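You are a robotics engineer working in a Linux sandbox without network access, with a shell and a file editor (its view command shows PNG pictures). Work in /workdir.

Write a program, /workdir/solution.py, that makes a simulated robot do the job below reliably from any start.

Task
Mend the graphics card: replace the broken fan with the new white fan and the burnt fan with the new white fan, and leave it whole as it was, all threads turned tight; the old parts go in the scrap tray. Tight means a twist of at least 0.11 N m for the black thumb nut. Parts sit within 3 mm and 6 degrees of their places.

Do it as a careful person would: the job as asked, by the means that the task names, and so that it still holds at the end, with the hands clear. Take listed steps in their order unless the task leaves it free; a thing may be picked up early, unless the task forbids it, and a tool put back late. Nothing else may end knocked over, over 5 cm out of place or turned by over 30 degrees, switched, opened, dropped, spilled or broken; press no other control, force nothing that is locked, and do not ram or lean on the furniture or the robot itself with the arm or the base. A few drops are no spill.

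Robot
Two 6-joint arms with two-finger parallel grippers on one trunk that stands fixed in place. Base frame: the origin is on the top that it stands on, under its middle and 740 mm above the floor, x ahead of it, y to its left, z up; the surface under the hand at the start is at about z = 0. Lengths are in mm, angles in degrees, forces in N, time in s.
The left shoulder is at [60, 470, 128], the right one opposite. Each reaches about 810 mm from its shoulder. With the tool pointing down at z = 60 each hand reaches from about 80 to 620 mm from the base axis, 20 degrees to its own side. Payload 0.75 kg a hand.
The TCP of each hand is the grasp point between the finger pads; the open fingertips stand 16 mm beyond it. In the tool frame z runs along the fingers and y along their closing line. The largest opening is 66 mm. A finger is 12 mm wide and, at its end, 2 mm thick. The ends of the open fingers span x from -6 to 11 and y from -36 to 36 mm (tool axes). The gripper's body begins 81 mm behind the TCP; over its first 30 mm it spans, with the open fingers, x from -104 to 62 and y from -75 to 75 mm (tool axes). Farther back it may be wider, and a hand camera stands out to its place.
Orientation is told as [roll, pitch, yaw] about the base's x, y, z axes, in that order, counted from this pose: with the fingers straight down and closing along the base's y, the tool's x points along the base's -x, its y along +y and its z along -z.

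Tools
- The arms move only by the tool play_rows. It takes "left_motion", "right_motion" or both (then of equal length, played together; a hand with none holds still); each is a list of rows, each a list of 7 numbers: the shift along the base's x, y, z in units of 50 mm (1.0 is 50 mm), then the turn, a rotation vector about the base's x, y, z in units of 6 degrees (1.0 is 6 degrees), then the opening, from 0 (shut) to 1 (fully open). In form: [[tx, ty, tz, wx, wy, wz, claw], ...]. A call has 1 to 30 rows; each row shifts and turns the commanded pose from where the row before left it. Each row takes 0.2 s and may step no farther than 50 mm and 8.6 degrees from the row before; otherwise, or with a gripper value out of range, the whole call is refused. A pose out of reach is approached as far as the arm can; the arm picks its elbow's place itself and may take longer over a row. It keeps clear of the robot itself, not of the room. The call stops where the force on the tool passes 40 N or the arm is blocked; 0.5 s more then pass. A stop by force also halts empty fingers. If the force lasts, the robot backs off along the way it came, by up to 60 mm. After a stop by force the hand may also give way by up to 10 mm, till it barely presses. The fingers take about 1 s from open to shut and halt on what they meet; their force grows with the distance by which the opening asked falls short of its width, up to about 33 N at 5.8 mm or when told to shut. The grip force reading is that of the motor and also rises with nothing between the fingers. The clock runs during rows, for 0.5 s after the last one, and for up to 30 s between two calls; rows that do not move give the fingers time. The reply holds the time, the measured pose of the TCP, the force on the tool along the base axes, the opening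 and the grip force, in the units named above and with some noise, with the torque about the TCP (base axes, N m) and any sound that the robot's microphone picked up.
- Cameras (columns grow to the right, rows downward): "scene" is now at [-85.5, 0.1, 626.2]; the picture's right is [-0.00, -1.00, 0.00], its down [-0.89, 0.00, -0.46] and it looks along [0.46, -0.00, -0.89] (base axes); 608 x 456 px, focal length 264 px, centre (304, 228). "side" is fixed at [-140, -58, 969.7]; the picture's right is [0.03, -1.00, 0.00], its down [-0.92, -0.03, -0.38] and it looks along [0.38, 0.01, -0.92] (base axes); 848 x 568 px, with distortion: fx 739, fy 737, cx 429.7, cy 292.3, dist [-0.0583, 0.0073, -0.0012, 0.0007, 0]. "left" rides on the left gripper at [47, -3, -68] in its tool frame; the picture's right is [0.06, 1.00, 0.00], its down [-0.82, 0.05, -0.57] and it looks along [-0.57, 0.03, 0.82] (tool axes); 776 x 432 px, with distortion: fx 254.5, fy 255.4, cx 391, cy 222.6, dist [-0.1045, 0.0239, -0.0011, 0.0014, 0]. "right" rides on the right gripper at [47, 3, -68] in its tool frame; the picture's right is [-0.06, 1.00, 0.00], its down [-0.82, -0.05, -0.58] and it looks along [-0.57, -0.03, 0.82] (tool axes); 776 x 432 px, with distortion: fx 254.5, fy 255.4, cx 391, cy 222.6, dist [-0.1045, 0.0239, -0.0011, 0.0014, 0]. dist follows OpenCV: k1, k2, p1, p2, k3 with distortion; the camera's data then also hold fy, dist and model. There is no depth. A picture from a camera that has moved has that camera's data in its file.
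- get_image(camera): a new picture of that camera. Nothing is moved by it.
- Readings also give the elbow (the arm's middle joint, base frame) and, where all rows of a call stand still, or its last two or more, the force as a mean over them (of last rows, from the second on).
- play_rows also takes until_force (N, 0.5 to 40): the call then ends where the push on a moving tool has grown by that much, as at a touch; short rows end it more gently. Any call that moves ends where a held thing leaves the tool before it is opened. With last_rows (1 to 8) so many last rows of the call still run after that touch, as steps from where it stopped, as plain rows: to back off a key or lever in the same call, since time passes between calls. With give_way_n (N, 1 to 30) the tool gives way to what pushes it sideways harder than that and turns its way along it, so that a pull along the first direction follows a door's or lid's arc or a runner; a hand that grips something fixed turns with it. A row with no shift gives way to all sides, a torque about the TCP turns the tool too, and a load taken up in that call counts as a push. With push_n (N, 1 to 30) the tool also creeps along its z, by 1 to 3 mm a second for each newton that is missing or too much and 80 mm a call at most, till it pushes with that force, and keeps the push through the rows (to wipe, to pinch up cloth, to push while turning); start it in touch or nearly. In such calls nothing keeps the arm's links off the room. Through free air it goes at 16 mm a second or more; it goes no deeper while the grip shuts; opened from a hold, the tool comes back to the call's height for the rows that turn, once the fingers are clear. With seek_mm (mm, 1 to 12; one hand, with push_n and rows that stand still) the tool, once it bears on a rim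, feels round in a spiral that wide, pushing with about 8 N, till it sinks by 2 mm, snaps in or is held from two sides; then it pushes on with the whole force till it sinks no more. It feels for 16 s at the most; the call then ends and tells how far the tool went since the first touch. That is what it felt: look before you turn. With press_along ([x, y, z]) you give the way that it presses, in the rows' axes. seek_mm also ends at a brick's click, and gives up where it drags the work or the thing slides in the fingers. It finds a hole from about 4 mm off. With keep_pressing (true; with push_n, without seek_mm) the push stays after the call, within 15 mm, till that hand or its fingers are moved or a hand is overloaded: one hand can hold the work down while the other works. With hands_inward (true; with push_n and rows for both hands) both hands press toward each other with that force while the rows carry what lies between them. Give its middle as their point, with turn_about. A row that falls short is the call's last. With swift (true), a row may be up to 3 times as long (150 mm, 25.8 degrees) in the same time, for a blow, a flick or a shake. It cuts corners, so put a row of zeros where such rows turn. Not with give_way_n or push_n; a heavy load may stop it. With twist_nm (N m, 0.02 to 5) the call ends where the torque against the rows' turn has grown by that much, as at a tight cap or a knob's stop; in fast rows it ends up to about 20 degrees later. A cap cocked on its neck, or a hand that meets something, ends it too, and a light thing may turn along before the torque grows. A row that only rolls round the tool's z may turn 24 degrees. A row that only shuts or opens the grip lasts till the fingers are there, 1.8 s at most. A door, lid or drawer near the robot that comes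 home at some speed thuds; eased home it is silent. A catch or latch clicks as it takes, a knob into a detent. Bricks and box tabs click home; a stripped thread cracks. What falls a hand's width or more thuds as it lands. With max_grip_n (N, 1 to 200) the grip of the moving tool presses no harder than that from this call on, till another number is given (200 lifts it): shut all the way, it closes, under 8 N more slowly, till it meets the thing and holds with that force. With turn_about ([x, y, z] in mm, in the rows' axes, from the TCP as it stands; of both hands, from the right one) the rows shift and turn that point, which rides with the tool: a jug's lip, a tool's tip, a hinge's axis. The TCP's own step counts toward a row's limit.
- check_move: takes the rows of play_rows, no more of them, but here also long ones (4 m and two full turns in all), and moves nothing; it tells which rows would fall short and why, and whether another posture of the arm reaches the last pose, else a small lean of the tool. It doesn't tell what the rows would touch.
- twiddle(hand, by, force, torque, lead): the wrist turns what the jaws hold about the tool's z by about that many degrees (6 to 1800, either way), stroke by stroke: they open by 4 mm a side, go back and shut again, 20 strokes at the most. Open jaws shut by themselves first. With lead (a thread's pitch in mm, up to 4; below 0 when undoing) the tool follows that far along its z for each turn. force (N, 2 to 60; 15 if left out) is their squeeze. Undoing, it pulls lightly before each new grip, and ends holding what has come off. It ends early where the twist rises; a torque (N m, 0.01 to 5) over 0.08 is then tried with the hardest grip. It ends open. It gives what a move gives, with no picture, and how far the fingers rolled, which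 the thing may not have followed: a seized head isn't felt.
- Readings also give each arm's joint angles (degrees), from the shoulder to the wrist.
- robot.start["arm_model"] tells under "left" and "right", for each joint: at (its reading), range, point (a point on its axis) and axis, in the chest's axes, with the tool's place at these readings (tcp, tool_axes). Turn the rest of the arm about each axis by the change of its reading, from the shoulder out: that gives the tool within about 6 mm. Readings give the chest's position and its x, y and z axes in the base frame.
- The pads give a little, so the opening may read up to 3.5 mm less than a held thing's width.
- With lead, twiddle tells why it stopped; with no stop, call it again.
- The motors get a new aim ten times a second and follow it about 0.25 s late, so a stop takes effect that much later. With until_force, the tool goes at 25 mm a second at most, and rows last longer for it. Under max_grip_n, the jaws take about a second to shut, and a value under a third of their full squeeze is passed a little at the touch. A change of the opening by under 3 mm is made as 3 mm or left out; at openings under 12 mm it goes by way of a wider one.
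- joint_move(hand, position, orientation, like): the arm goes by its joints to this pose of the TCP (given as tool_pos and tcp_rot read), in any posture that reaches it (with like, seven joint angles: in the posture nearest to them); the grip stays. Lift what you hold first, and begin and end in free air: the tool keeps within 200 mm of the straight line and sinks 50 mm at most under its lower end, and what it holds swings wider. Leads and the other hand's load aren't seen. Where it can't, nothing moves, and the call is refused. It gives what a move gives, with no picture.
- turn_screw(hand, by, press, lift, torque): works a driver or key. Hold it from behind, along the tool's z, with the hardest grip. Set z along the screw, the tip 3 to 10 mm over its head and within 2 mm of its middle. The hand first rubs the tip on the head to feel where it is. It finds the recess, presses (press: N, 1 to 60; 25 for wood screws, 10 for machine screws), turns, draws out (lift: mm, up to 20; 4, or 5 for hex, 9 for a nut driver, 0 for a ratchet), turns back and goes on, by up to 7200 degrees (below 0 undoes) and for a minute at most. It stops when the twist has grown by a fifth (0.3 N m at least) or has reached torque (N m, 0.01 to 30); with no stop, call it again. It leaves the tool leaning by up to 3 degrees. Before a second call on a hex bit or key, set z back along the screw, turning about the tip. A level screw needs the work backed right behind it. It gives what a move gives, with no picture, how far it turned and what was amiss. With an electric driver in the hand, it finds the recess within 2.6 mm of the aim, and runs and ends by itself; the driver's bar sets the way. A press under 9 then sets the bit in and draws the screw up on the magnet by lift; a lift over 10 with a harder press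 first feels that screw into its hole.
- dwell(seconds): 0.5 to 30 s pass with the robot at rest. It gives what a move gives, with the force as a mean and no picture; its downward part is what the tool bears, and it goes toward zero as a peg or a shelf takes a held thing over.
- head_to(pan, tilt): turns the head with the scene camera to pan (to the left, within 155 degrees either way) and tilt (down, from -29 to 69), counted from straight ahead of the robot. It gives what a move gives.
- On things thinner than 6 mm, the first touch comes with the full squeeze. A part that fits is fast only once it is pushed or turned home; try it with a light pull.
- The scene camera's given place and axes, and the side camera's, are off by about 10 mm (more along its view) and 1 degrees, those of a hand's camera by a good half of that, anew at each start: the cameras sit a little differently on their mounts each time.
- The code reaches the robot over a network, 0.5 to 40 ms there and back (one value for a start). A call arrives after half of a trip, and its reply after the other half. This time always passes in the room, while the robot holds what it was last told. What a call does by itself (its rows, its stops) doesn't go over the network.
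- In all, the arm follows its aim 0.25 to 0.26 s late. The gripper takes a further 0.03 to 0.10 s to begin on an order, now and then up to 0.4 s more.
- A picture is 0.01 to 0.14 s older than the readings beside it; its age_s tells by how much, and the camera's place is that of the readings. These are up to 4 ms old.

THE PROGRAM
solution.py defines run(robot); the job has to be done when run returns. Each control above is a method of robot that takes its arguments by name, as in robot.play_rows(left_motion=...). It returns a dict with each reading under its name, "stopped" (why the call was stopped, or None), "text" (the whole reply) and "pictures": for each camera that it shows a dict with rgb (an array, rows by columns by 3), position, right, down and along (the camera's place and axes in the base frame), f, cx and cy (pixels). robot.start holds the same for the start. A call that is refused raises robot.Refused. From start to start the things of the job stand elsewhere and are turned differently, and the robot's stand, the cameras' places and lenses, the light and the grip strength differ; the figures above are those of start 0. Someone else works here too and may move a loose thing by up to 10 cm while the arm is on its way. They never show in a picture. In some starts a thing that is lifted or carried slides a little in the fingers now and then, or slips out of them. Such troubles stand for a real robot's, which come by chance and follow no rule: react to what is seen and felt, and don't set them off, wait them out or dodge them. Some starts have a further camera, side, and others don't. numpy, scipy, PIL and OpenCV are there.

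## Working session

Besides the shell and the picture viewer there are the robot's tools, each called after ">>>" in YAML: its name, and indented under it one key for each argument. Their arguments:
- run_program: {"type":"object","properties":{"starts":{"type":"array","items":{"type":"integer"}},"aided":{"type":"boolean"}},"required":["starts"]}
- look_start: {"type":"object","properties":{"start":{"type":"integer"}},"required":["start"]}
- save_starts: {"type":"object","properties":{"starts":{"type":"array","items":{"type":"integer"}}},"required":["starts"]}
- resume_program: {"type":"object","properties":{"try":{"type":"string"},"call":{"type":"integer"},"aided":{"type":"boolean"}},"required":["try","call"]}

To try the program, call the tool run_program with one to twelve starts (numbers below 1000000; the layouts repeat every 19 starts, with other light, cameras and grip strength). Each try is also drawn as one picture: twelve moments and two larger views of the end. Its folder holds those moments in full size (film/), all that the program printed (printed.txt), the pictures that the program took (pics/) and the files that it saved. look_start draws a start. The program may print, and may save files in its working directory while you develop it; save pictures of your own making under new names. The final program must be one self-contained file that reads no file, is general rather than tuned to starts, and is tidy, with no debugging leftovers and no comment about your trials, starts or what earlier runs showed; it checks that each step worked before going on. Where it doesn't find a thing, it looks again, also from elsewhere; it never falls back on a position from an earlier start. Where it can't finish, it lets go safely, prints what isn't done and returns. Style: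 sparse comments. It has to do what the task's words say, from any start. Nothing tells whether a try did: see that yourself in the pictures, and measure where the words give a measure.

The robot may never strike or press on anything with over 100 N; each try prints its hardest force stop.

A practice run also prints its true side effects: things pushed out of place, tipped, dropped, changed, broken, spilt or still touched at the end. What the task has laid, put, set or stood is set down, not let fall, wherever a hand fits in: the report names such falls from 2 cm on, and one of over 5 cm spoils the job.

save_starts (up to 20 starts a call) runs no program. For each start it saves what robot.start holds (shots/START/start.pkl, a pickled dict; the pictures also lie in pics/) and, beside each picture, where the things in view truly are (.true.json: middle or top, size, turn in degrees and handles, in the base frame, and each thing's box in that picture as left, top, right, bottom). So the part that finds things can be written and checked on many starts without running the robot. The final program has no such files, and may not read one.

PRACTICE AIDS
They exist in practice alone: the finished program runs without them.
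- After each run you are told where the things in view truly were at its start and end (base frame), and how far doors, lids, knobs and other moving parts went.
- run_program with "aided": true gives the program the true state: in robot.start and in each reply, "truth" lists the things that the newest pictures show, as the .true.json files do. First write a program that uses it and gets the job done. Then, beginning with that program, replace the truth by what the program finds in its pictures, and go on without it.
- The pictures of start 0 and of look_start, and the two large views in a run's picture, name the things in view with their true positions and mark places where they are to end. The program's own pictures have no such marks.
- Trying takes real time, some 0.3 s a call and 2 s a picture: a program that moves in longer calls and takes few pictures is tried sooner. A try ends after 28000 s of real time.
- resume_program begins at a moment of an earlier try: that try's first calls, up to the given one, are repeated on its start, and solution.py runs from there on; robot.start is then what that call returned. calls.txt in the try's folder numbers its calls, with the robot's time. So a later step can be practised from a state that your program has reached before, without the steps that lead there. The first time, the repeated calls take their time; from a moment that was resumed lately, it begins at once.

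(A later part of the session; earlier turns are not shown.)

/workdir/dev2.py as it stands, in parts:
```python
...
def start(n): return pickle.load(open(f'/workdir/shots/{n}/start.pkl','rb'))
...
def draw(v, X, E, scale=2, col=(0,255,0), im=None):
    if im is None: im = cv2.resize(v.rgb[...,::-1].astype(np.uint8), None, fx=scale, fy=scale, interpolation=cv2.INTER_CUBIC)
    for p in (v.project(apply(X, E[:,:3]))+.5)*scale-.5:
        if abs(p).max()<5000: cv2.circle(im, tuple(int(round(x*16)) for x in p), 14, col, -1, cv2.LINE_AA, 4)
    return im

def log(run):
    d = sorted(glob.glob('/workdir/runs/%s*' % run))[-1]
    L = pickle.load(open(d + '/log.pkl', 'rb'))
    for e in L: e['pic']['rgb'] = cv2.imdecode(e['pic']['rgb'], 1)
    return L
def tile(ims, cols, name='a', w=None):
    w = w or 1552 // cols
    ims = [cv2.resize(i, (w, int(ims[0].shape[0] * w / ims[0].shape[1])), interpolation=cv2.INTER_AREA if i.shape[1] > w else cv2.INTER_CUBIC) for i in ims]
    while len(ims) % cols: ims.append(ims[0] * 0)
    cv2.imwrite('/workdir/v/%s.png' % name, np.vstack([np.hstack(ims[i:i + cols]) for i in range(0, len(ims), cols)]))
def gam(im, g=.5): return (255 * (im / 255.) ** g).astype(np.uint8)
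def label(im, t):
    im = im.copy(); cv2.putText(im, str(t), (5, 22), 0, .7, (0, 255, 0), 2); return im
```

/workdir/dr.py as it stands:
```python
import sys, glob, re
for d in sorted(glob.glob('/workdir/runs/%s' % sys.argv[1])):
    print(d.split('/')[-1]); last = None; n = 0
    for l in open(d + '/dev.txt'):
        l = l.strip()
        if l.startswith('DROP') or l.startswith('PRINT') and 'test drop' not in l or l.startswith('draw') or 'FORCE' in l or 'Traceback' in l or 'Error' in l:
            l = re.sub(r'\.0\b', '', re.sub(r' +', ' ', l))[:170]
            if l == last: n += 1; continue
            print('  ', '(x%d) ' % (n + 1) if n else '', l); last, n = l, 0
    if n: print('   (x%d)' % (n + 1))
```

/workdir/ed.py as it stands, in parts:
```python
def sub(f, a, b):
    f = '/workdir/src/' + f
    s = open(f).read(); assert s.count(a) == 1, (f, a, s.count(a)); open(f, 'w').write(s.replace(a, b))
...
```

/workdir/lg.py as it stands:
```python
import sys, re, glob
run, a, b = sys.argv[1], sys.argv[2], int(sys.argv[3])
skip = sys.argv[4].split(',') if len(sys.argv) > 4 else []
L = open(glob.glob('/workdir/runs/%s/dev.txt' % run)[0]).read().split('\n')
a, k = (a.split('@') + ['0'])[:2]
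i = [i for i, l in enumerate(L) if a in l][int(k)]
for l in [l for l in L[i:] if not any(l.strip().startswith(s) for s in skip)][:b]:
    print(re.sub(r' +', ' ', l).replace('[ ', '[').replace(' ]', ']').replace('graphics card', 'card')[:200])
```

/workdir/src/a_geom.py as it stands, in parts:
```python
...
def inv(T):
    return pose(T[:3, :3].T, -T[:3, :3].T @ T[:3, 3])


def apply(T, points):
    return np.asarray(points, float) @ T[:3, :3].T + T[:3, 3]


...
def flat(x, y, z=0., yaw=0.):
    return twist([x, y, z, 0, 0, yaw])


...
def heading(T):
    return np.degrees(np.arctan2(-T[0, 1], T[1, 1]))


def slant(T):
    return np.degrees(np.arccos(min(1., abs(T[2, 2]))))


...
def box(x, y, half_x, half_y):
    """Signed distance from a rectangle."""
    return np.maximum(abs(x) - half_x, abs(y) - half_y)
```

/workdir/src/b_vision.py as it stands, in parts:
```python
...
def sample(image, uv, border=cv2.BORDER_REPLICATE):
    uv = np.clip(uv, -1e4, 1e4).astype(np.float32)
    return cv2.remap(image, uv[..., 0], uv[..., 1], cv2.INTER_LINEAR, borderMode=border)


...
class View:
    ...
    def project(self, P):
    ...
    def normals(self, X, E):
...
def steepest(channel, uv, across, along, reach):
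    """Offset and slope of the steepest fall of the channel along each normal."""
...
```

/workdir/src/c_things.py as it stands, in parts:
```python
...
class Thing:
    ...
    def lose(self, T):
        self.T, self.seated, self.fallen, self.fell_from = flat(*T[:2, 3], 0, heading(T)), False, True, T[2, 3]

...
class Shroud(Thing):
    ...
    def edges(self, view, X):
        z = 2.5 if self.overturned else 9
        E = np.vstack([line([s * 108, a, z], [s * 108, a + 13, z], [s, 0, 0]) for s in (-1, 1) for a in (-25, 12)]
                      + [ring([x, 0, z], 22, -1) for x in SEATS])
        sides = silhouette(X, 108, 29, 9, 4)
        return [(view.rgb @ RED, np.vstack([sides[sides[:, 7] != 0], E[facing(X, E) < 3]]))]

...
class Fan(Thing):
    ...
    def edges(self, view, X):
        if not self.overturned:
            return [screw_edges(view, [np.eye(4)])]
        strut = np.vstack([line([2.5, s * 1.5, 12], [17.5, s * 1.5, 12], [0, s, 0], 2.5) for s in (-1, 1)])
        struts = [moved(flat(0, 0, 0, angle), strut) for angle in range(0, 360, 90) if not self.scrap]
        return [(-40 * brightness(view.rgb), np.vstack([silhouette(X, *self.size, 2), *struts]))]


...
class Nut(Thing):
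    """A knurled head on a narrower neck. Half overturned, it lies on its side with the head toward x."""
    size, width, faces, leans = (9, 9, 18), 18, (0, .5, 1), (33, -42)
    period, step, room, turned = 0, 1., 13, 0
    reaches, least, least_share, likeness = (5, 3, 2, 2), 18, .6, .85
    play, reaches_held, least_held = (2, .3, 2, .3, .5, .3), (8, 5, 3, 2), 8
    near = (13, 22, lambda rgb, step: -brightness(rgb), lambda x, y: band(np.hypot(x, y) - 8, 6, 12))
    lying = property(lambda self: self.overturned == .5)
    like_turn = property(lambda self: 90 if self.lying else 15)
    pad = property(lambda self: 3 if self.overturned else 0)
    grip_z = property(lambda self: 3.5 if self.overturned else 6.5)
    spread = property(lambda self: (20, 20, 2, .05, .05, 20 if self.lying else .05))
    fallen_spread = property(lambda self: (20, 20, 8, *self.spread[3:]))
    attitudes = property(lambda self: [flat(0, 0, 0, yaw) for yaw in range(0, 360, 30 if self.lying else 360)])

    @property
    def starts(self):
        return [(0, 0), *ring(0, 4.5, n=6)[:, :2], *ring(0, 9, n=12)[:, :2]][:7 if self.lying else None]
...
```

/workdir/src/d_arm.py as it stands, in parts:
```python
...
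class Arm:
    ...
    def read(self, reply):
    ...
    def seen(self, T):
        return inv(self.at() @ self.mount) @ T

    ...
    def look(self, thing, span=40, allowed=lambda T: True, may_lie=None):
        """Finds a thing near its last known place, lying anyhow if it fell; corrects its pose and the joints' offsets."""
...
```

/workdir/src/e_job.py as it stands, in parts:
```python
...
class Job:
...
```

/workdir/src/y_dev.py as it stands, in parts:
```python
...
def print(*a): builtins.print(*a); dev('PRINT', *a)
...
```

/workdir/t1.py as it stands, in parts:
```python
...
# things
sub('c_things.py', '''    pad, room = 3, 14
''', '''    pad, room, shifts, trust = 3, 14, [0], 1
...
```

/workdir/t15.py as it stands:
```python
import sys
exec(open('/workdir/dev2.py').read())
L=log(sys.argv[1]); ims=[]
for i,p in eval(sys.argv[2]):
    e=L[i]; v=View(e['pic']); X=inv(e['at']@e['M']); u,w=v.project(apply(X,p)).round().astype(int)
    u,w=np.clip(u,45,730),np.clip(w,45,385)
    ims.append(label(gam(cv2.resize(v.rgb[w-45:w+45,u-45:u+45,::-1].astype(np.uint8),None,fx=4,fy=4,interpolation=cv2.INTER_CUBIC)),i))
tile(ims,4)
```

>>> resume_program:
  try: "067_start209"
  call: 197
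  aided: true

```text
start 209: the program ran to its end; ended at 813 s after 335 calls; force stops 0; side effects: none; picture: runs/074_start209/film.png
truly, at the start (base frame, mm): clamped graphics card middle [241.0, -37.0, 36.0], turned -85.0 degrees; white fan middle [219.0, 310.0, 10.0], turned -85.0 degrees; white fan middle [241.0, -37.0, 54.0], turned -85.0 degrees; white fan middle [239.0, 243.0, 10.0], turned -173.0 degrees; red shroud middle [241.0, -37.0, 59.0], turned -85.0 degrees; black thumb nut middle [232.0, 62.0, 72.0], turned -85.0 degrees; black thumb nut middle [250.0, -135.0, 72.0], turned -85.0 degrees; broken fan middle [236.0, 21.0, 54.0], turned -85.0 degrees; burnt fan middle [246.0, -95.0, 54.0], turned -85.0 degrees; vga scrap top [248.0, -337.0, 4.0], turned -79.0 degrees; graphics card leaflet middle [475.0, -76.0, 133.0], turned -89.0 degrees; scrap tray middle [248.0, -337.0, 14.0], turned -79.0 degrees; spares tray middle [223.0, 268.0, 6.0], turned -85.0 degrees
truly, at the end (base frame, mm): clamped graphics card middle [241.0, -37.0, 36.0], turned -85.0 degrees; white fan middle [219.0, 310.0, 10.0], turned -85.0 degrees; white fan middle [241.0, -37.0, 54.0], turned -85.0 degrees; white fan middle [239.0, 243.0, 10.0], turned -173.0 degrees; red shroud middle [241.0, -37.0, 59.0], turned -85.0 degrees; black thumb nut middle [74.0, 161.0, 9.0], turned -133.0 degrees; black thumb nut middle [22.0, -218.0, 9.0], turned -37.0 degrees; broken fan middle [236.0, 21.0, 54.0], turned -85.0 degrees; burnt fan middle [246.0, -95.0, 54.0], turned -85.0 degrees; vga scrap top [248.0, -337.0, 4.0], turned -79.0 degrees; orange staff t-shirt middle [327.0, 597.0, 48.0], its own corners (two of the hem, then the upper outer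 ends) [[336.0, 503.0, 8.0], [308.0, 607.0, 6.0], [457.0, 517.0, 16.0], [268.0, 528.0, 5.0]], the middle of its top edge [360.0, 708.0, 8.0], 12% lying open; scrap tray middle [248.0, -337.0, 14.0], turned -79.0 degrees; wash basket middle [350.0, 605.0, 35.0], turned -90.0 degrees; spares tray middle [223.0, 268.0, 6.0], turned -85.0 degrees; yellow cloth middle [293.0, -687.0, 18.0], its own corners [[178.0, -702.0, 2.0], [280.0, -682.0, 1.0], [345.0, -609.0, 6.0], [255.0, -739.0, 2.0]], 22% lying open; graphics card leaflet middle [475.0, -76.0, 133.0], turned -89.0 degrees
```

```bash
cd /workdir; python3 dr.py '07[34]_*'; grep -h 'tipping\|FELL' runs/07[34]_*/dev.txt | cut -c1-150
```

```text
073_start203
    DROP #1 [170. 141.] []
    PRINT result [-22. 244.] [([-25, 244, 9], 0, -114), ([91, -113, 9], 0, 17)] failures 1
    DROP #17 [213. -77.] [([-25, 244, 9], 0, -114), ([183, -81, 72], 1, -4)]
    PRINT drop: the thumb nut is not to be seen
    PRINT result [ 47. -171.] [([-25, 244, 9], 0, -114), ([43, -171, 9], 0, 45)] failures 2
    DROP #33 [ 56. 198.] [([2, 242, 8], 90, 157), ([43, -171, 9], 0, 45)]
    FORCE 582.8 [3.3, 9, 20.2]
    PRINT result [-21. 255.] [([-25, 254, 9], 0, -114), ([43, -171, 9], 0, 45)] failures 1
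    DROP #42 [184. -92.] [([-25, 254, 9], 0, -114), ([160, -155, 8], 90, -65)]
    PRINT result [ 42. -178.] [([-25, 254, 9], 0, -114), ([37, -174, 9], 0, -63)] failures 1
074_start209
    DROP #1 [202. 68.] [([85, 90, 9], 180, -179), ([34, -140, 9], 0, 29)]
    PRINT result [ 75. 164.] [([72, 164, 9], 0, -3), ([34, -140, 9], 0, 29)] failures 1
    DROP #15 [ 242. -140.] [([72, 164, 9], 0, -3), ([134, -173, 8], 90, -43)]
    FORCE 460.6 [1.3, -9.7, 24]
    PRINT result [ 20. -219.] [([72, 164, 9], 0, -3), ([30, -217, 9], 0, 52)] failures 1
    DROP #26 [227. 60.] [([106, 67, 8], 90, -66), ([30, -217, 9], 0, 52)]
    PRINT result [ 76. 159.] [([74, 161, 9], 0, -133), ([30, -217, 9], 0, 52)] failures 1
    DROP #39 [ 211. -151.] [([74, 161, 9], 0, -133), ([38, -99, 8], 90, 55)]
    PRINT drop: the fingers did not close on the thumb nut
    PRINT drop: the hand does not get to its place
    FORCE 759.2 [1.2, -13.3, 19.2]
    PRINT result [ 18. -223.] [([74, 161, 9], 0, -133), ([22, -218, 9], 0, -37)] failures 3
   tipping 60 [(-31, 0, [-24.0, 256.0], 134), (-31, 0, [-24.0, 256.0], 159), (-31, 0, [-24.0, 256.0], -176)]
   tipping 60 [(-43, 0, [48.0, -176.0], -23), (-43, 0, [48.0, -176.0], 2), (-43, 0, [48.0, -176.0], 27)]
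   tipping 60 [(-45, 0, [-24.0, 256.0], 134), (-45, 0, [-24.0, 256.0], 159), (-45, 0, [-24.0, 256.0], -176)]
   tipping 60 [(-48, 0, [48.0, -176.0], 2), (-48, 0, [48.0, -176.0], 27), (-47, 0, [48.0, -224.0], -22)]
   tipping 60 [(-53, 0, [72.0, 160.0], 157), (-53, 0, [72.0, 160.0], -23), (-53, 0, [72.0, 160.0], 2)]
   tipping 60 [(-49, 0, [24.0, -224.0], -17), (-49, 0, [24.0, -224.0], 8), (-49, 0, [24.0, -224.0], 33)]
   tipping 60 [(-50, 0, [72.0, 160.0], 157), (-50, 0, [72.0, 160.0], -23), (-50, 0, [72.0, 160.0], 2)]
   FELL SHORT [ 0.04  0.79  0.19  0.07 -1.26 -0.25]
   FELL SHORT [-0.22 -0.48 -0.45 -0.11 -2.14  4.19]
   tipping 60 [(-48, 0, [24.0, -224.0], -17), (-48, 0, [24.0, -224.0], 8), (-48, 0, [24.0, -224.0], 33)]
```

```bash
cd /workdir; python3 lg.py 073_start203 'DROP #17' 24 call,settle | cut -c1-190; echo; python3 lg.py 074_start209 'DROP #39' 60 call,NOT | cut -c1-190
```

```text
DROP #17 [213. -77.] [([-25.0, 244.0, 9.0], 0, -114), ([183.0, -81.0, 72.0], 1, -4)]
PRINT drop: test drop
STEP drop thumb nut t 443.8
 NOT SEEN look #18 right thumb nut OVER0.5 [(0.82, [40.0, 10.0, 66.0, -84.0]), (0.79, [-15.0, 23.0, 66.0, -84.0])] [(39, 0.5, 0.4), (37, 0.5, 0.2)]
 look #18 right thumb nut OVER1 [(0.82, [40.0, 10.0, 66.0, -84.0]), (0.79, [-15.0, 23.0, 66.0, -84.0])] [(43, 0.72, 0.3), (42, 0.7, 0.3)] off [0. 0.6 0.2 -0.9 -0.9 1.4] T [187.5 -85.8 70.2 -
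 look #18 right thumb nut [(0.82, [40.0, 10.0, 66.0, -84.0]), (0.79, [-15.0, 23.0, 66.0, -84.0])] [(39, 0.71, 0.3), (39, 0.71, 0.3)] off [0. 0.5 0.2 -0.9 -0.8 1.4] T [187.4 -85.9 65. 0. 0.]
 look #19 right thumb nut OVER1 [(1.02, [-2.0, -0.0, 0.0, 0.0])] [(36, 0.64, 0.4), (36, 0.64, 0.4)] off [-0. 0.6 0.3 -1. -0.9 1.4] T [187.4 -86. 70.2 -0. 0.]
 plan 0 right yaw 75 pitch 0 [1. 3.]
 plan 0 right yaw 75 pitch 0 [1. 3.]
 plan 0 right yaw 75 pitch 0 [1. 3.]
 plan 15 right yaw 75 pitch 15 [-0. -1.]
 NOT SEEN look #20 right thumb nut OVER1 [(0.84, [-4.0, -8.0, 0.0, 0.0])] [(32, 0.52, 0.7), (32, 0.51, 0.7)]
PRINT drop: the thumb nut is not to be seen
STEP drop thumb nut t 458.9
 NOT SEEN look #21 right thumb nut [(0.83, [-1.0, -5.0, -4.0, 0.0]), (0.81, [51.0, -1.0, -70.0, 0.0])] [(31, 0.55, 1.1), (30, 0.54, 1.2)]
 NOT SEEN look #21 right thumb nut OVER0.5 [(0.83, [-1.0, -5.0, -4.0, 0.0]), (0.81, [51.0, -1.0, -70.0, 0.0])] [(40, 0.57, 0.7), (39, 0.55, 0.7)]
 NOT SEEN look #21 right thumb nut OVER1 [(0.83, [-1.0, -5.0, -4.0, 0.0]), (0.81, [51.0, -1.0, -70.0, 0.0])] [(32, 0.51, 1.2), (32, 0.51, 1.2)]
 candidates thumb nut [(0.72, [196.0, -38.0]), (0.72, [190.0, -94.0]), (0.69, [229.0, -98.0]), (0.56, [190.0, 17.0]), (0.41, [87.0, -56.0])]
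 candidates thumb nut [(1.14, [426.0, 100.0]), (1.08, [-39.0, 212.0]), (0.99, [177.0, -82.0]), (0.89, [174.0, 89.0]), (0.81, [151.0, 230.0])]
 NOT SEEN look #24 right thumb nut [(0.86, [11.0, -10.0, -4.0, 0.0]), (0.78, [26.0, 48.0, -4.0, 0.0])] [(31, 0.55, 0.8), (31, 0.55, 0.8)]
 NOT SEEN look #24 right thumb nut OVER0.5 [(0.86, [11.0, -10.0, -4.0, 0.0]), (0.78, [26.0, 48.0, -4.0, 0.0])] [(41, 0.58, 0.7), (41, 0.58, 0.7)]
 NOT SEEN look #24 right thumb nut OVER1 [(0.86, [11.0, -10.0, -4.0, 0.0]), (0.78, [26.0, 48.0, -4.0, 0.0])] [(33, 0.59, 0.8), (32, 0.57, 0.8)]
 NOT SEEN look #25 right thumb nut [] []
 NOT SEEN look #25 right thumb nut OVER0.5 [] []

DROP #39 [211. -151.] [([74.0, 161.0, 9.0], 0, -133), ([38.0, -99.0, 8.0], 90, 55)]
PRINT drop: test drop
STEP drop thumb nut t 643.3
 candidates thumb nut [(0.8, [256.0, -144.0]), (0.79, [232.0, -146.0]), (0.73, [239.0, -62.0]), (0.71, [228.0, -75.0]), (0.67, [265.0, -238.0])]
 candidates thumb nut [(1.09, [276.0, 28.0]), (0.82, [32.0, -96.0]), (0.74, [427.0, -174.0]), (0.71, [229.0, -153.0]), (0.7, [456.0, -149.0])]
 look #44 right thumb nut OVER0.5 [(0.86, [1.0, 90.0, 66.0, 38.0]), (0.84, [-9.0, 61.0, 66.0, 38.0])] [(46, 0.67, 1.3), (46, 0.66, 1.3)] off [0.3 0.4 0.5 -0.3 1.5 -2.5] T [215.6 -111.8 70.6 
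 look #48 right thumb nut [(1.1, [-43.0, -44.0, 66.0, 38.0]), (0.81, [80.0, 10.0, 66.0, 38.0])] [(37, 0.66, 0.4), (35, 0.62, 0.4)] off [0.3 0.8 0.5 -0.5 1.4 -2.5] T [37.6 -106. 0.7 -0. 0.]
 look #48 right thumb nut OVER1 [(1.1, [-43.0, -44.0, 66.0, 38.0]), (0.81, [80.0, 10.0, 66.0, 38.0])] [(39, 0.61, 0.5), (39, 0.61, 0.5)] off [0.3 1.1 0.6 -0.6 1.3 -2.5] T [37.2 -106.3 1.5 -0
 look #48 right thumb nut OVER0.5 [(1.1, [-43.0, -44.0, 66.0, 38.0]), (0.81, [80.0, 10.0, 66.0, 38.0])] [(43, 0.61, 0.5), (41, 0.57, 1.1)] off [0.3 0.6 0.5 -0.4 1.5 -2.5] T [35.6 -102.4 0.2 
 look #49 right thumb nut [(1.18, [-5.0, 3.0, 0.0, 0.0])] [(36, 0.65, 0.3), (35, 0.64, 0.3)] off [0.1 0.4 1.1 -1. 1.9 -2.2] T [36.6 -110.6 0.5 -0. 0.]
 plan 8 right yaw 15 pitch 0 [0. 0.]
 plan 8 right yaw 15 pitch 0 [0. 0.]
 plan 8 right yaw 15 pitch 0 [0. 0.]
 plan 8 right yaw 15 pitch 0 [0. 0.]
 look #50 right thumb nut [(0.99, [-4.0, 4.0, -0.0, 0.0])] [(28, 0.47, 0.4), (26, 0.45, 0.4)] off [-0.3 0.1 1.4 -0.6 1.4 -2.1] T [33.8 -107.6 0.4 -0. 0.]
 settle 1 [0.48 -0.65 0.52 -0.05 0.31 -0.33]
 settle 2 [0.51 0.2 -0.01 0.49 0.26 -0.01]
PRINT drop: the fingers did not close on the thumb nut
STEP drop thumb nut t 709.2
 look #51 right thumb nut OVER0.5 [(0.87, [-3.0, 9.0, -0.0, 0.0]), (0.77, [-3.0, -9.0, 66.0, 0.0])] [(71, 0.97, 0.4), (70, 0.96, 0.4)] off [-0.3 -0.2 1.3 -0.4 1.6 -2.2] T [30.5 -100.1 -1.3 1
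 look #51 right thumb nut OVER1 [(0.87, [-3.0, 9.0, -0.0, 0.0]), (0.77, [-3.0, -9.0, 66.0, 0.0])] [(41, 0.64, 0.5), (35, 0.56, 0.4)] off [-0.3 -0.2 1.3 -0.5 1.9 -2.2] T [31.3 -108.1 39.4 0. 
 look #51 right thumb nut [(0.87, [-3.0, 9.0, -0.0, 0.0]), (0.77, [-3.0, -9.0, 66.0, 0.0])] [(34, 0.61, 0.7), (31, 0.56, 0.4)] off [-0.3 0.4 1.7 -0.6 1.3 -2.2] T [32. -98.4 1.7 -0. 0.]
 plan 39 right yaw 0 pitch 0 [3. 0.]
 plan 39 right yaw 0 pitch 0 [3. 0.]
 plan 39 right yaw 0 pitch 0 [3. 0.]
 plan 39 right yaw 0 pitch 0 [3. 0.]
 look #52 right thumb nut OVER0.5 [(1.18, [-1.0, 3.0, 0.0, 0.0])] [(58, 0.82, 0.3), (58, 0.82, 0.3)] off [-0.2 -0.3 1.3 -0.4 1.6 -2.2] T [29.9 -99.8 -1.6 16.2 0.]
 settle 2 [0.08 0.79 -0.95 0.27 -0.12 -0.36]
 FELL SHORT [0.04 0.79 0.19 0.07 -1.26 -0.25]
 settle 11 [0.84 -3. 2.78 -0.47 -0.34 3.45]
PRINT drop: the hand does not get to its place
 FELL SHORT [-0.22 -0.48 -0.45 -0.11 -2.14 4.19]
STEP drop thumb nut t 738.9
 look #53 right thumb nut OVER0.5 [(0.89, [-0.0, 4.0, 0.0, 0.0])] [(67, 0.91, 0.2), (67, 0.91, 0.2)] off [-0.2 -0.3 1.2 -0.3 1.8 -2.2] T [29.6 -100. -1.6 16.1 0.]
 plan 57 right yaw 180 pitch 15 [-7. 0.]
 plan 57 right yaw 180 pitch 15 [-7. 0.]
 plan 57 right yaw 180 pitch 15 [-7. 0.]
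 plan 76 right yaw 90 pitch 15 [-0. -1.]
 look #54 right thumb nut OVER0.5 [(0.99, [2.0, -1.0, 0.0, 0.0])] [(80, 0.9, 0.4), (80, 0.9, 0.4)] off [-0.1 -0.4 1.1 -0.4 1.9 -2.1] T [29.4 -100. -1.6 15.7 0.]
 settle 1 [0.16 -0.09 -0.76 -0.1 0.13 0.03]
 settle 0 [0.29 -0.51 -1.14 -0.2 0.15 0.03]
 tipping 60 [(-48, 0, [24.0, -224.0], -17), (-48, 0, [24.0, -224.0], 8), (-48, 0, [24.0, -224.0], 33)]
 FORCE 759.2 [1.2, -13.3, 19.2]
 put thumb nut [0.13 -3.12 -0.28 -1.11 -0.21 -0.34]
 TRUE [([74.0, 161.0, 9.0], 0, -133), ([28.0, -219.0, 8.0], 90, -106)]
 look #55 right thumb nut [(1.18, [-2.0, 4.0, 0.0, 17.0])] [(36, 0.6, 0.2), (34, 0.61, 0.2)] off [-0.1 -0.4 1. -0.2 2. -2.2] T [21.9 -220.4 -0.3 0. 0.]
 look #55 right thumb nut OVER1 [(1.18, [-2.0, 4.0, 0.0, 17.0])] [(41, 0.67, 0.2), (38, 0.68, 0.2)] off [-0.1 -0.4 1.2 -0.4 1.9 -2.1] T [22.3 -221.6 0.5 -0. 0.]
 look #55 right thumb nut OVER0.5 [(1.18, [-2.0, 4.0, 0.0, 17.0])] [(76, 0.85, 0.2), (76, 0.85, 0.2)] off [-0.1 -0.4 0.9 -0.2 2. -2.2] T [20.4 -225.8 -0.6 -16.8 0.]
 look #56 right thumb nut OVER0.5 [(1.11, [1.0, 5.0, 0.0, 0.0])] [(68, 0.91, 0.1), (42, 0.66, 0.2)] off [-0.3 -0.5 0.9 -0.2 1.8 -2.1] T [21.5 -224.4 -0.8 -16.9 0.]
 settle 1 [0.03 -0.61 -0.36 -0.11 0.15 -0.19]
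 settle 11 [-0.81 -0.27 0.41 0.55 -0.09 0.08]
 put thumb nut [1.95 -0.65 0.95 0. -0.64 0.38]
 TRUE [([74.0, 161.0, 9.0], 0, -133), ([22.0, -218.0, 9.0], 0, -37)]
 look #57 right thumb nut [(1.17, [-14.0, 1.0, 0.0, 16.0]), (0.7, [-17.0, 9.0, 66.0, 16.0])] [(55, 0.98, 0.1), (55, 0.98, 0.1)] off [-0.3 -0.3 1.1 -0.3 1.6 -2.2] T [16.9 -223.9 1.6 -0. 0.]
 look #57 right thumb nut OVER1 [(1.17, [-14.0, 1.0, 0.0, 16.0]), (0.7, [-17.0, 9.0, 66.0, 16.0])] [(51, 0.89, 0.2), (51, 0.89, 0.2)] off [-0.3 -0. 1.4 -0.4 1.4 -2.2] T [17. -225.9 3.7 -0. 0
 look #58 right thumb nut [(1.13, [1.0, 0.0, 0.0, 0.0])] [(45, 0.73, 0.4), (45, 0.73, 0.4)] off [-0.3 -0.5 1.1 -0.3 1.4 -2.1] T [18. -223.2 -0. -0. 0.]
PRINT result [18. -223.] [([74.0, 161.0, 9.0], 0, -133), ([22.0, -218.0, 9.0], 0, -37)] failures 3
STEP leave t 808.8
```

```bash
cd /workdir; cat > t16.py <<'EOF'
import sys
exec(open('/workdir/dev2.py').read())
def dev(*a): pass
def dev_picture(*a): pass
def dev_look(*a): pass
FITS=[]
class R: pass
r=R(); r.start=start(100); job=Job(r)
if len(sys.argv)>2: exec(sys.argv[2])
def feats(arm,nut):
    v=arm.view; X=arm.seen(nut.T); E=nut.edges(v,X)[0][1]
    uv,across,along=v.normals(X,E); d,s=steepest(v.darkness,uv,across,along,2)
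    share=((abs(d)<1)&(s>2.5)).mean()
    c=sample(v.darkness,(uv-1.2*across)[None])-sample(v.darkness,(uv+1.2*across)[None])
    return round(float(share),2), round(float(np.clip(c,-30,30).mean()),1)
rows=[]
for run in sys.argv[1].split(','):
    L=log(run)
    for i,e in enumerate(L):
        if 'h' not in e or e['held'] or not e['truth'] or e['at'][2,3]>200: continue
        nuts=[t for t in e['truth'] if t['name']=='black thumb nut']
        card=[t for t in e['truth'] if t['name'].startswith('clamped')]
        if not card: continue
        C=flat(*card[0]['centre'][:2],0,card[0]['yaw'])
        arm=job.arms[e['h']=='right']; arm.mount=e['M']; arm.width=e['w']; arm.snap=lambda: View(e['pic'])
        near=[t for t in nuts if np.hypot(*(np.array(t['centre'][:2])-e['at'][:2,3]))<60]
        arm.q=arm.q_seen=e['q']; arm.offsets=e['off']; arm.P=np.diag([.4]*6+[0]*6)**2; arm.subject=None
        nut=Nut('n'); nut.lose(e['at']); t=time.time()
        ok=arm.look(nut,40,lambda T: not (T[2,3]<35 and box(*apply(inv(C),T[:3,3])[:2],110,30)<0))
        hit=[t_ for t_ in nuts if ok and np.hypot(*(np.array(t_['centre'][:2])-nut.T[:2,3]))<20]
        kind='NONE' if not ok else 'FALSE' if not hit else 'ok' if (hit[0]['tilt']==90)==nut.lying and abs(hit[0]['centre'][2]-9-nut.T[2,3])<15 else 'WRONG'
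        print(run[:3],i,'near',[(t_['tilt'],t_['centre'][2]) for t_ in near],kind,nut.overturned,feats(arm,nut) if ok else '',round(nut.T[2,3]),'z',round(e['at'][2,3]),'sl',round(slant(e['at'])),round(time.time()-t,1),flush=True)
EOF
(python3 t16.py 072_start200 > o1.txt 2>&1 &  python3 t16.py 073_start203,074_start209 > o2.txt 2>&1; wait); cat o1.txt o2.txt | awk '{print}' | grep -v 'near \[\] NONE' | cut -c1-90 | grep -v ' ok ' ; echo; cat o1.txt o2.txt | grep ' ok ' | sed 's/.* ok //' | awk '{printf "%s%s%s ", $1,$2,$3}'
```

```text
072 2 near [] WRONG 1 (0.58, 22.4) 58 z 136 sl 0 5.2
072 3 near [] FALSE 0.5 (0.67, 23.3) 1 z 136 sl 0 5.5
072 10 near [] FALSE 0.5 (0.43, 14.6) 68 z 136 sl 0 5.9
072 30 near [(90, 8.0)] WRONG 1 (0.75, 27.0) 1 z 48 sl 30 1.5
072 35 near [(90, 68.0)] NONE 0  0 z 134 sl 0 1.4
072 38 near [(90, 68.0)] NONE 0  0 z 129 sl 1 1.4
072 39 near [(90, 68.0)] NONE 0  0 z 71 sl 16 4.1
072 40 near [(90, 68.0)] NONE 0  0 z 131 sl 0 1.4
072 43 near [(90, 68.0)] NONE 0  0 z 134 sl 0 2.8
072 48 near [] FALSE 0.5 (0.59, 15.5) 0 z 134 sl 0 3.1
072 49 near [] FALSE 0.5 (0.62, 12.9) 0 z 51 sl 3 6.4
072 50 near [] FALSE 1 (0.6, 16.8) -1 z 136 sl 0 4.7
072 53 near [] FALSE 0 (0.62, 16.4) 1 z 133 sl 0 3.0
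072 56 near [] FALSE 0.5 (0.61, 16.9) 0 z 138 sl 0 1.5
072 57 near [] FALSE 0.5 (0.63, 17.0) 1 z 132 sl 0 4.3
072 58 near [] FALSE 0.5 (0.62, 15.9) 54 z 135 sl 1 4.4
072 60 near [] FALSE 1 (0.62, 15.6) 50 z 136 sl 0 5.5
072 64 near [] FALSE 1 (0.61, 17.3) 0 z 133 sl 0 2.8
072 66 near [] FALSE 0.5 (0.64, 16.5) 3 z 49 sl 0 5.4
072 67 near [] FALSE 0 (0.64, 19.5) -1 z 136 sl 1 5.5
072 69 near [] FALSE 0 (0.61, 18.2) 1 z 132 sl 0 5.3
072 71 near [] FALSE 0 (0.43, 14.1) -1 z 134 sl 1 5.5
073 28 near [(1, 72.0)] WRONG 0 (0.6, 19.3) 79 z 187 sl 0 6.1
074 2 near [] FALSE 0.5 (0.8, 24.8) 0 z 132 sl 0 5.6
074 3 near [] FALSE 0.5 (0.36, 14.7) 82 z 134 sl 0 5.3
074 44 near [] FALSE 0.5 (0.67, 19.4) 71 z 133 sl 0 5.5
074 48 near [] FALSE 0.5 (0.61, 20.6) 51 z 135 sl 0 6.0

0(1.0,30.0) 0(0.9,24.9) 0.5(0.93,28.7) 0.5(0.84,27.2) 0.5(0.97,26.4) 0.5(0.86,28.1) 0(0.97,27.2) 0.5(0.88,28.2) 0.5(0.88,28.6) 0.5(0.89,26.4) 0.5(1.0,29.4) 0.5(0.78,20.1) 0(0.84,28.9) 0.5(0.85,27.6) 0(1.0,30.0) 0.5(0.96,28.4) 0.5(0.6,16.5) 0(1.0,30.0) 0(1.0,30.0) 0(0.5,12.8) 0(1.0,30.0) 0.5(0.97,29.4) 0.5(0.84,26.0) 0.5(0.74,22.2) 0(0.82,28.0) 0(0.8,25.6) 0(0.8,26.1) 0(1.0,30.0) 0(0.95,27.5) 1(0.96,21.1) 1(0.95,28.6) 0(0.88,22.9) 0.5(0.74,20.7) 0.5(0.71,21.2) 1(0.65,13.9) 0(0.65,25.8) 1(1.0,26.0) 0(0.94,26.8) 1(0.72,21.9) 0(0.69,19.9) 0(0.83,24.1) 0(1.0,29.9) 0(0.94,17.1) 0(0.79,25.4) 0(0.84,25.0) 0.5(0.87,26.5) 0.5(0.92,27.7) 0.5(0.88,28.1) 0.5(0.81,22.1) 0.5(0.76,21.5) 1(0.86,20.3) 0(0.83,25.9) 0(1.0,27.4) 0(0.92,25.0) 0.5(1.0,28.2) 0.5(0.93,28.8) 0.5(0.86,23.4) 0.5(0.87,28.3) 0.5(0.78,25.8) 0(1.0,23.9) 0(0.81,16.8) 0(0.82,25.0) 0(0.92,23.9) 1(0.85,25.5) 1(0.89,24.4) 0.5(0.77,23.3) 0.5(0.74,18.1) 1(0.98,26.9) 0(0.73,25.7) 1(0.98,30.0) 0(1.0,30.0) 0.5(0.97,28.2) 0.5(0.87,26.5) 0.5(0.93,27.8) 0.5(0.91,25.3) 0.5(0.93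,26.6) 0(0.95,27.2) 0(0.81,27.1) 0(0.76,25.2) 0(0.88,24.2) 0.5(0.85,23.4) 0.5(0.78,23.2) 0.5(0.75,23.3) 0.5(0.78,21.5) 1(0.97,24.0) 0(0.8,25.8) 0(1.0,30.0) 0(1.0,30.0) 0.5(0.93,29.0) 0.5(0.61,19.5) 0.5(0.95,27.7) 0.5(0.88,25.8) 0.5(0.88,26.9) 0.5(0.94,29.5) 0.5(0.85,25.6) 0.5(0.92,25.9) 0(0.95,23.9) 0(0.71,26.8) 
```

```bash
cd /workdir; python3 - <<'EOF'
exec(open('ed.py').read())
sub('c_things.py', "    reaches, least, least_share, likeness = (5, 3, 2, 2), 18, .6, .85\n", "    reaches, least, likeness = (5, 3, 2, 2), 18, .85\n")
sub('c_things.py', "    lying = property(lambda self: self.overturned == .5)\n", "    lying = property(lambda self: self.overturned == .5)\n    least_share = property(lambda self: .68 if self.fallen else .6)\n")
EOF
V='Nut.reaches=(8,5,4,3,2,2)'; (python3 t16.py 072_start200 "$V" > o1.txt 2>&1 &  python3 t16.py 073_start203,074_start209 "$V" > o2.txt 2>&1; wait); cat o1.txt o2.txt | awk '{print}' | grep -v 'near \[\] NONE' | cut -c1-90 | grep -v ' ok ' ; echo; cat o1.txt o2.txt | grep -c ' ok '; python3 t15.py 074_start209 '[(2,[85,90,9]),(48,[38,-99,9]),(49,[38,-99,9]),(50,[38,-99,9])]'
```

```text
072 1 near [(0, 9.0)] WRONG 0.5 (0.79, 21.4) -1 z 52 sl 0 5.9
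072 2 near [] WRONG 0 (0.52, 23.0) 0 z 136 sl 0 7.9
072 23 near [(90, 8.0)] NONE 0  0 z 52 sl 0 5.5
072 26 near [] WRONG 0.5 (0.51, 13.8) 0 z 48 sl 0 5.4
072 30 near [(90, 8.0)] WRONG 1 (0.75, 27.0) 1 z 48 sl 30 2.2
072 35 near [(90, 68.0)] NONE 0  0 z 134 sl 0 1.9
072 38 near [(90, 68.0)] NONE 0  0 z 129 sl 1 1.9
072 39 near [(90, 68.0)] NONE 0  0 z 71 sl 16 5.4
072 40 near [(90, 68.0)] NONE 0  0 z 131 sl 0 1.8
072 43 near [(90, 68.0)] NONE 0  0 z 134 sl 0 3.6
072 60 near [] FALSE 0 (0.67, 13.7) 49 z 136 sl 0 7.1
073 14 near [(0, 9.0)] NONE 0  0 z 53 sl 20 3.7
073 15 near [(0, 9.0)] NONE 0  0 z 54 sl 30 2.0
073 28 near [(1, 72.0)] NONE 0  0 z 187 sl 0 7.7
074 2 near [] FALSE 0.5 (0.79, 24.7) 0 z 132 sl 0 7.9

93
```

View /workdir/v/a.png

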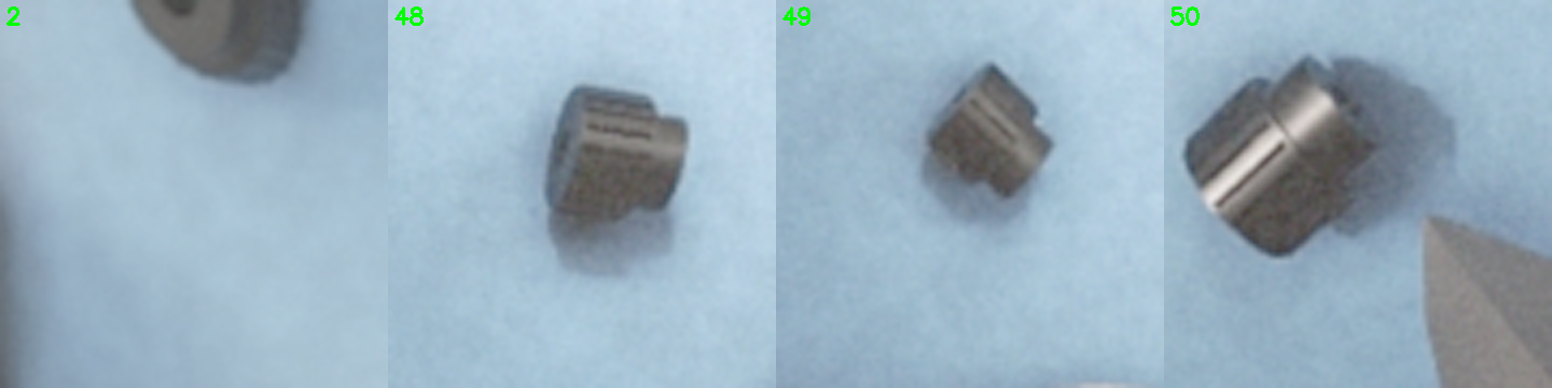

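```bash
cd /workdir; grep -n "least_share\|reaches" src/c_things.py; (python3 t16.py 072_start200 > o1.txt 2>&1 &  python3 t16.py 073_start203,074_start209 > o2.txt 2>&1; wait); cat o1.txt o2.txt | grep -v 'near \[\] NONE' | cut -c1-90 | grep -v ' ok ' ; echo; cat o1.txt o2.txt | grep -c ' ok '
```

```text
24:    starts, reaches = [(0, 0)], (12, 8, 5, 3, 2)
25:    least, least_share, likeness, in_sight = 50, .7, .55, .25
26:    play, reaches_held, least_held = (3, .5, 3, .7, 5, .7), (10, 6, 3, 2), 40
90:    reaches_held, least_held = (8, 5, 3, 2), 18
92:    least_share = property(lambda self: .8 if self.overturned else .7)
96:    reaches = property(lambda self: (8, 6, 4, 3, 2, 2) if self.overturned else (4, 3, 2, 2))
147:    reaches, least, likeness = (5, 3, 2, 2), 18, .85
148:    play, reaches_held, least_held = (2, .3, 2, .3, .5, .3), (8, 5, 3, 2), 8
151:    least_share = property(lambda self: .68 if self.fallen else .6)
191:    reaches = (24, 12, 8, 5, 3, 2)
214:    reaches = property(lambda self: (16, 10, 6, 3, 2) if self.covered else (4, 3, 2, 2))
072 2 near [] WRONG 1 (0.58, 22.4) 58 z 136 sl 0 5.6
072 23 near [(90, 8.0)] NONE 0  0 z 52 sl 0 3.4
072 30 near [(90, 8.0)] WRONG 1 (0.75, 27.0) 1 z 48 sl 30 1.4
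072 35 near [(90, 68.0)] NONE 0  0 z 134 sl 0 1.4
072 38 near [(90, 68.0)] NONE 0  0 z 129 sl 1 1.3
072 39 near [(90, 68.0)] NONE 0  0 z 71 sl 16 3.7
072 40 near [(90, 68.0)] NONE 0  0 z 131 sl 0 1.3
072 43 near [(90, 68.0)] NONE 0  0 z 134 sl 0 2.5
072 57 near [] FALSE 0.5 (0.63, 17.0) 1 z 132 sl 0 3.8
073 14 near [(0, 9.0)] NONE 0  0 z 53 sl 20 2.6
073 15 near [(0, 9.0)] NONE 0  0 z 54 sl 30 1.5
073 28 near [(1, 72.0)] WRONG 0 (0.6, 19.3) 79 z 187 sl 0 5.2
074 2 near [] FALSE 0.5 (0.8, 24.8) 0 z 132 sl 0 5.2
074 3 near [] FALSE 0.5 (0.36, 14.7) 82 z 134 sl 0 5.0
074 50 near [(90, 8.0)] NONE 0  0 z 54 sl 1 2.5

94
```

```bash
cd /workdir; cat > t17.py <<'EOF'
import sys
exec(open('/workdir/dev2.py').read())
def dev(*a): pass
def dev_picture(*a): pass
def dev_look(arm, thing, found, fits):
    info = sorted(FITS, key=lambda f: -f[0] * f[1]**3)[:2]; FITS.clear()
    print('   ', thing.overturned, info, [(round(float(f[0])),round(heading(f[1])),round(f[1][2,3])) for f in sorted(fits,key=lambda f:-f[0])[:2]])
FITS=[]
class R: pass
r=R(); r.start=start(100); job=Job(r); ims=[]
Nut.least_share=.5
if len(sys.argv)>2: exec(sys.argv[2])
for run,idx in eval(sys.argv[1]).items():
    L=log(run)
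    for i in idx:
        e=L[i]; arm=job.arms[e['h']=='right']; arm.mount=e['M']; arm.width=e['w']; arm.snap=lambda: View(e['pic'])
        arm.q=arm.q_seen=e['q']; arm.offsets=e['off']; arm.P=np.diag([.4]*6+[0]*6)**2; arm.subject=None
        nut=Nut('n'); nut.lose(e.get('T',e['at'])); print(run,i); arm.look(nut,0)
        v=View(e['pic']); X=arm.seen(nut.T); u,w=v.project(apply(X,[0,0,9])).round().astype(int); u,w=np.clip(u,45,730),np.clip(w,45,385)
        im=draw(v,X,nut.edges(v,X)[0][1],scale=4); ims.append(label(gam(im[4*(w-45):4*(w+45),4*(u-45):4*(u+45)]),'%d %s'%(i,nut.overturned)))
tile(ims,4)
EOF
python3 t17.py "{'073_start203':[12,13,14,15,16,40,41],'074_start209':[50,57,58,12,13]}"
```

```text
073_start203 12
    0.5 [(58, 0.74, 0.2), (41, 0.55, 0.2)] [(131, 135, -1), (20, -47, -1)]
    1 [(37, 0.61, 0.2), (36, 0.59, 0.2)] [(27, 0, 1), (25, 0, 1)]
    0 [(42, 0.7, 0.2), (41, 0.68, 0.2)] [(48, 0, 1), (41, 0, 0)]
073_start203 13
    0.5 [(52, 0.72, 0.2), (51, 0.71, 0.2)] [(121, 135, -1), (114, 134, -1)]
    1 [(23, 0.62, 0.3), (32, 0.55, 0.2)] [(6, 0, -1), (2, 0, 0)]
    0 [(30, 0.54, 0.2), (29, 0.52, 0.2)] [(12, 0, 2), (6, 0, 0)]
073_start203 14
    0.5 [(48, 0.54, 0.2), (43, 0.55, 0.2)] [(15, 154, 0), (14, -123, 2)]
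    1 [(38, 0.64, 0.2), (37, 0.62, 0.2)] [(30, 0, 0), (29, 0, 3)]
    0 [(39, 0.64, 0.2), (36, 0.61, 0.2)] [(33, 0, -1), (33, 0, 1)]
073_start203 15
    0.5 [(44, 0.52, 0.4), (42, 0.47, 0.5)] [(18, 46, 0)]
    1 [(33, 0.52, 0.5), (29, 0.45, 0.6)] [(26, 0, 1)]
    0 [(41, 0.65, 0.4), (34, 0.55, 0.5)] [(119, 0, 1), (32, 0, -3)]
073_start203 16
    0.5 [(42, 0.57, 0.3), (41, 0.56, 0.4)] [(29, -75, -1), (29, 94, 1)]
    1 [(56, 1.0, 0.3), (56, 1.0, 0.3)] [(676, 0, 2), (676, 0, 2)]
    0 [(56, 1.0, 0.3), (56, 1.0, 0.3)] [(689, 0, 1), (689, 0, 1)]
073_start203 40
    0.5 [(36, 0.53, 0.5), (36, 0.53, 0.5)] [(38, 148, 1), (37, 148, 0)]
    1 [(38, 0.59, 0.5), (36, 0.55, 0.6)] [(46, 0, 1), (33, 0, 1)]
    0 [(53, 0.83, 0.5), (37, 0.6, 0.6)] [(315, 0, 0), (42, 0, -1)]
073_start203 41
    0.5 [(58, 0.65, 0.4), (44, 0.61, 0.4)] [(50, 111, 0), (26, -19, 0)]
    1 [(58, 1.0, 0.3), (58, 1.0, 0.3)] [(750, 0, 3), (750, 0, 3)]
    0 [(55, 1.0, 0.3), (55, 1.0, 0.3)] [(750, 0, 1), (750, 0, 1)]
074_start209 50
    0.5 [(53, 0.76, 0.3), (53, 0.74, 0.4)] [(181, -36, -2), (166, -36, -2)]
    1 [(34, 0.56, 0.4), (33, 0.53, 0.4)] [(32, 0, 1), (32, 0, 1)]
    0 [(34, 0.56, 0.4), (28, 0.48, 0.4)] [(27, 0, 0)]
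074_start209 57
    0.5 [(44, 0.56, 0.2), (43, 0.54, 0.2)] [(21, 86, 0), (19, 174, 0)]
    1 [(50, 0.89, 0.1), (49, 0.88, 0.1)] [(334, 0, 3), (308, 0, 3)]
    0 [(54, 0.96, 0.1), (53, 0.95, 0.1)] [(496, 0, 1), (459, 0, 1)]
074_start209 58
    0.5 [(48, 0.71, 0.6), (45, 0.68, 0.6)] [(111, -31, -1), (97, -30, -1)]
    1 [(38, 0.58, 0.6), (39, 0.57, 0.6)] [(41, 0, 4), (36, 0, 0)]
    0 [(44, 0.71, 0.4), (44, 0.71, 0.4)] [(186, 0, 0), (186, 0, 0)]
074_start209 12
    0.5 [(45, 0.51, 0.2), (37, 0.49, 0.2)] [(10, 146, 0)]
    1 [(57, 0.98, 0.1), (57, 0.98, 0.1)] [(675, 0, 2), (674, 0, 2)]
    0 [(56, 0.98, 0.1), (56, 0.98, 0.1)] [(604, 0, 0), (604, 0, 0)]
074_start209 13
    0.5 [(39, 0.57, 0.6), (38, 0.56, 0.5)] [(48, 166, -1), (42, 168, 0)]
    1 [(41, 0.6, 0.5), (39, 0.57, 0.5)] [(48, 0, 2), (40, 0, 0)]
    0 [(46, 0.73, 0.5), (42, 0.67, 0.6)] [(188, 0, -1), (113, 0, 0)]
```

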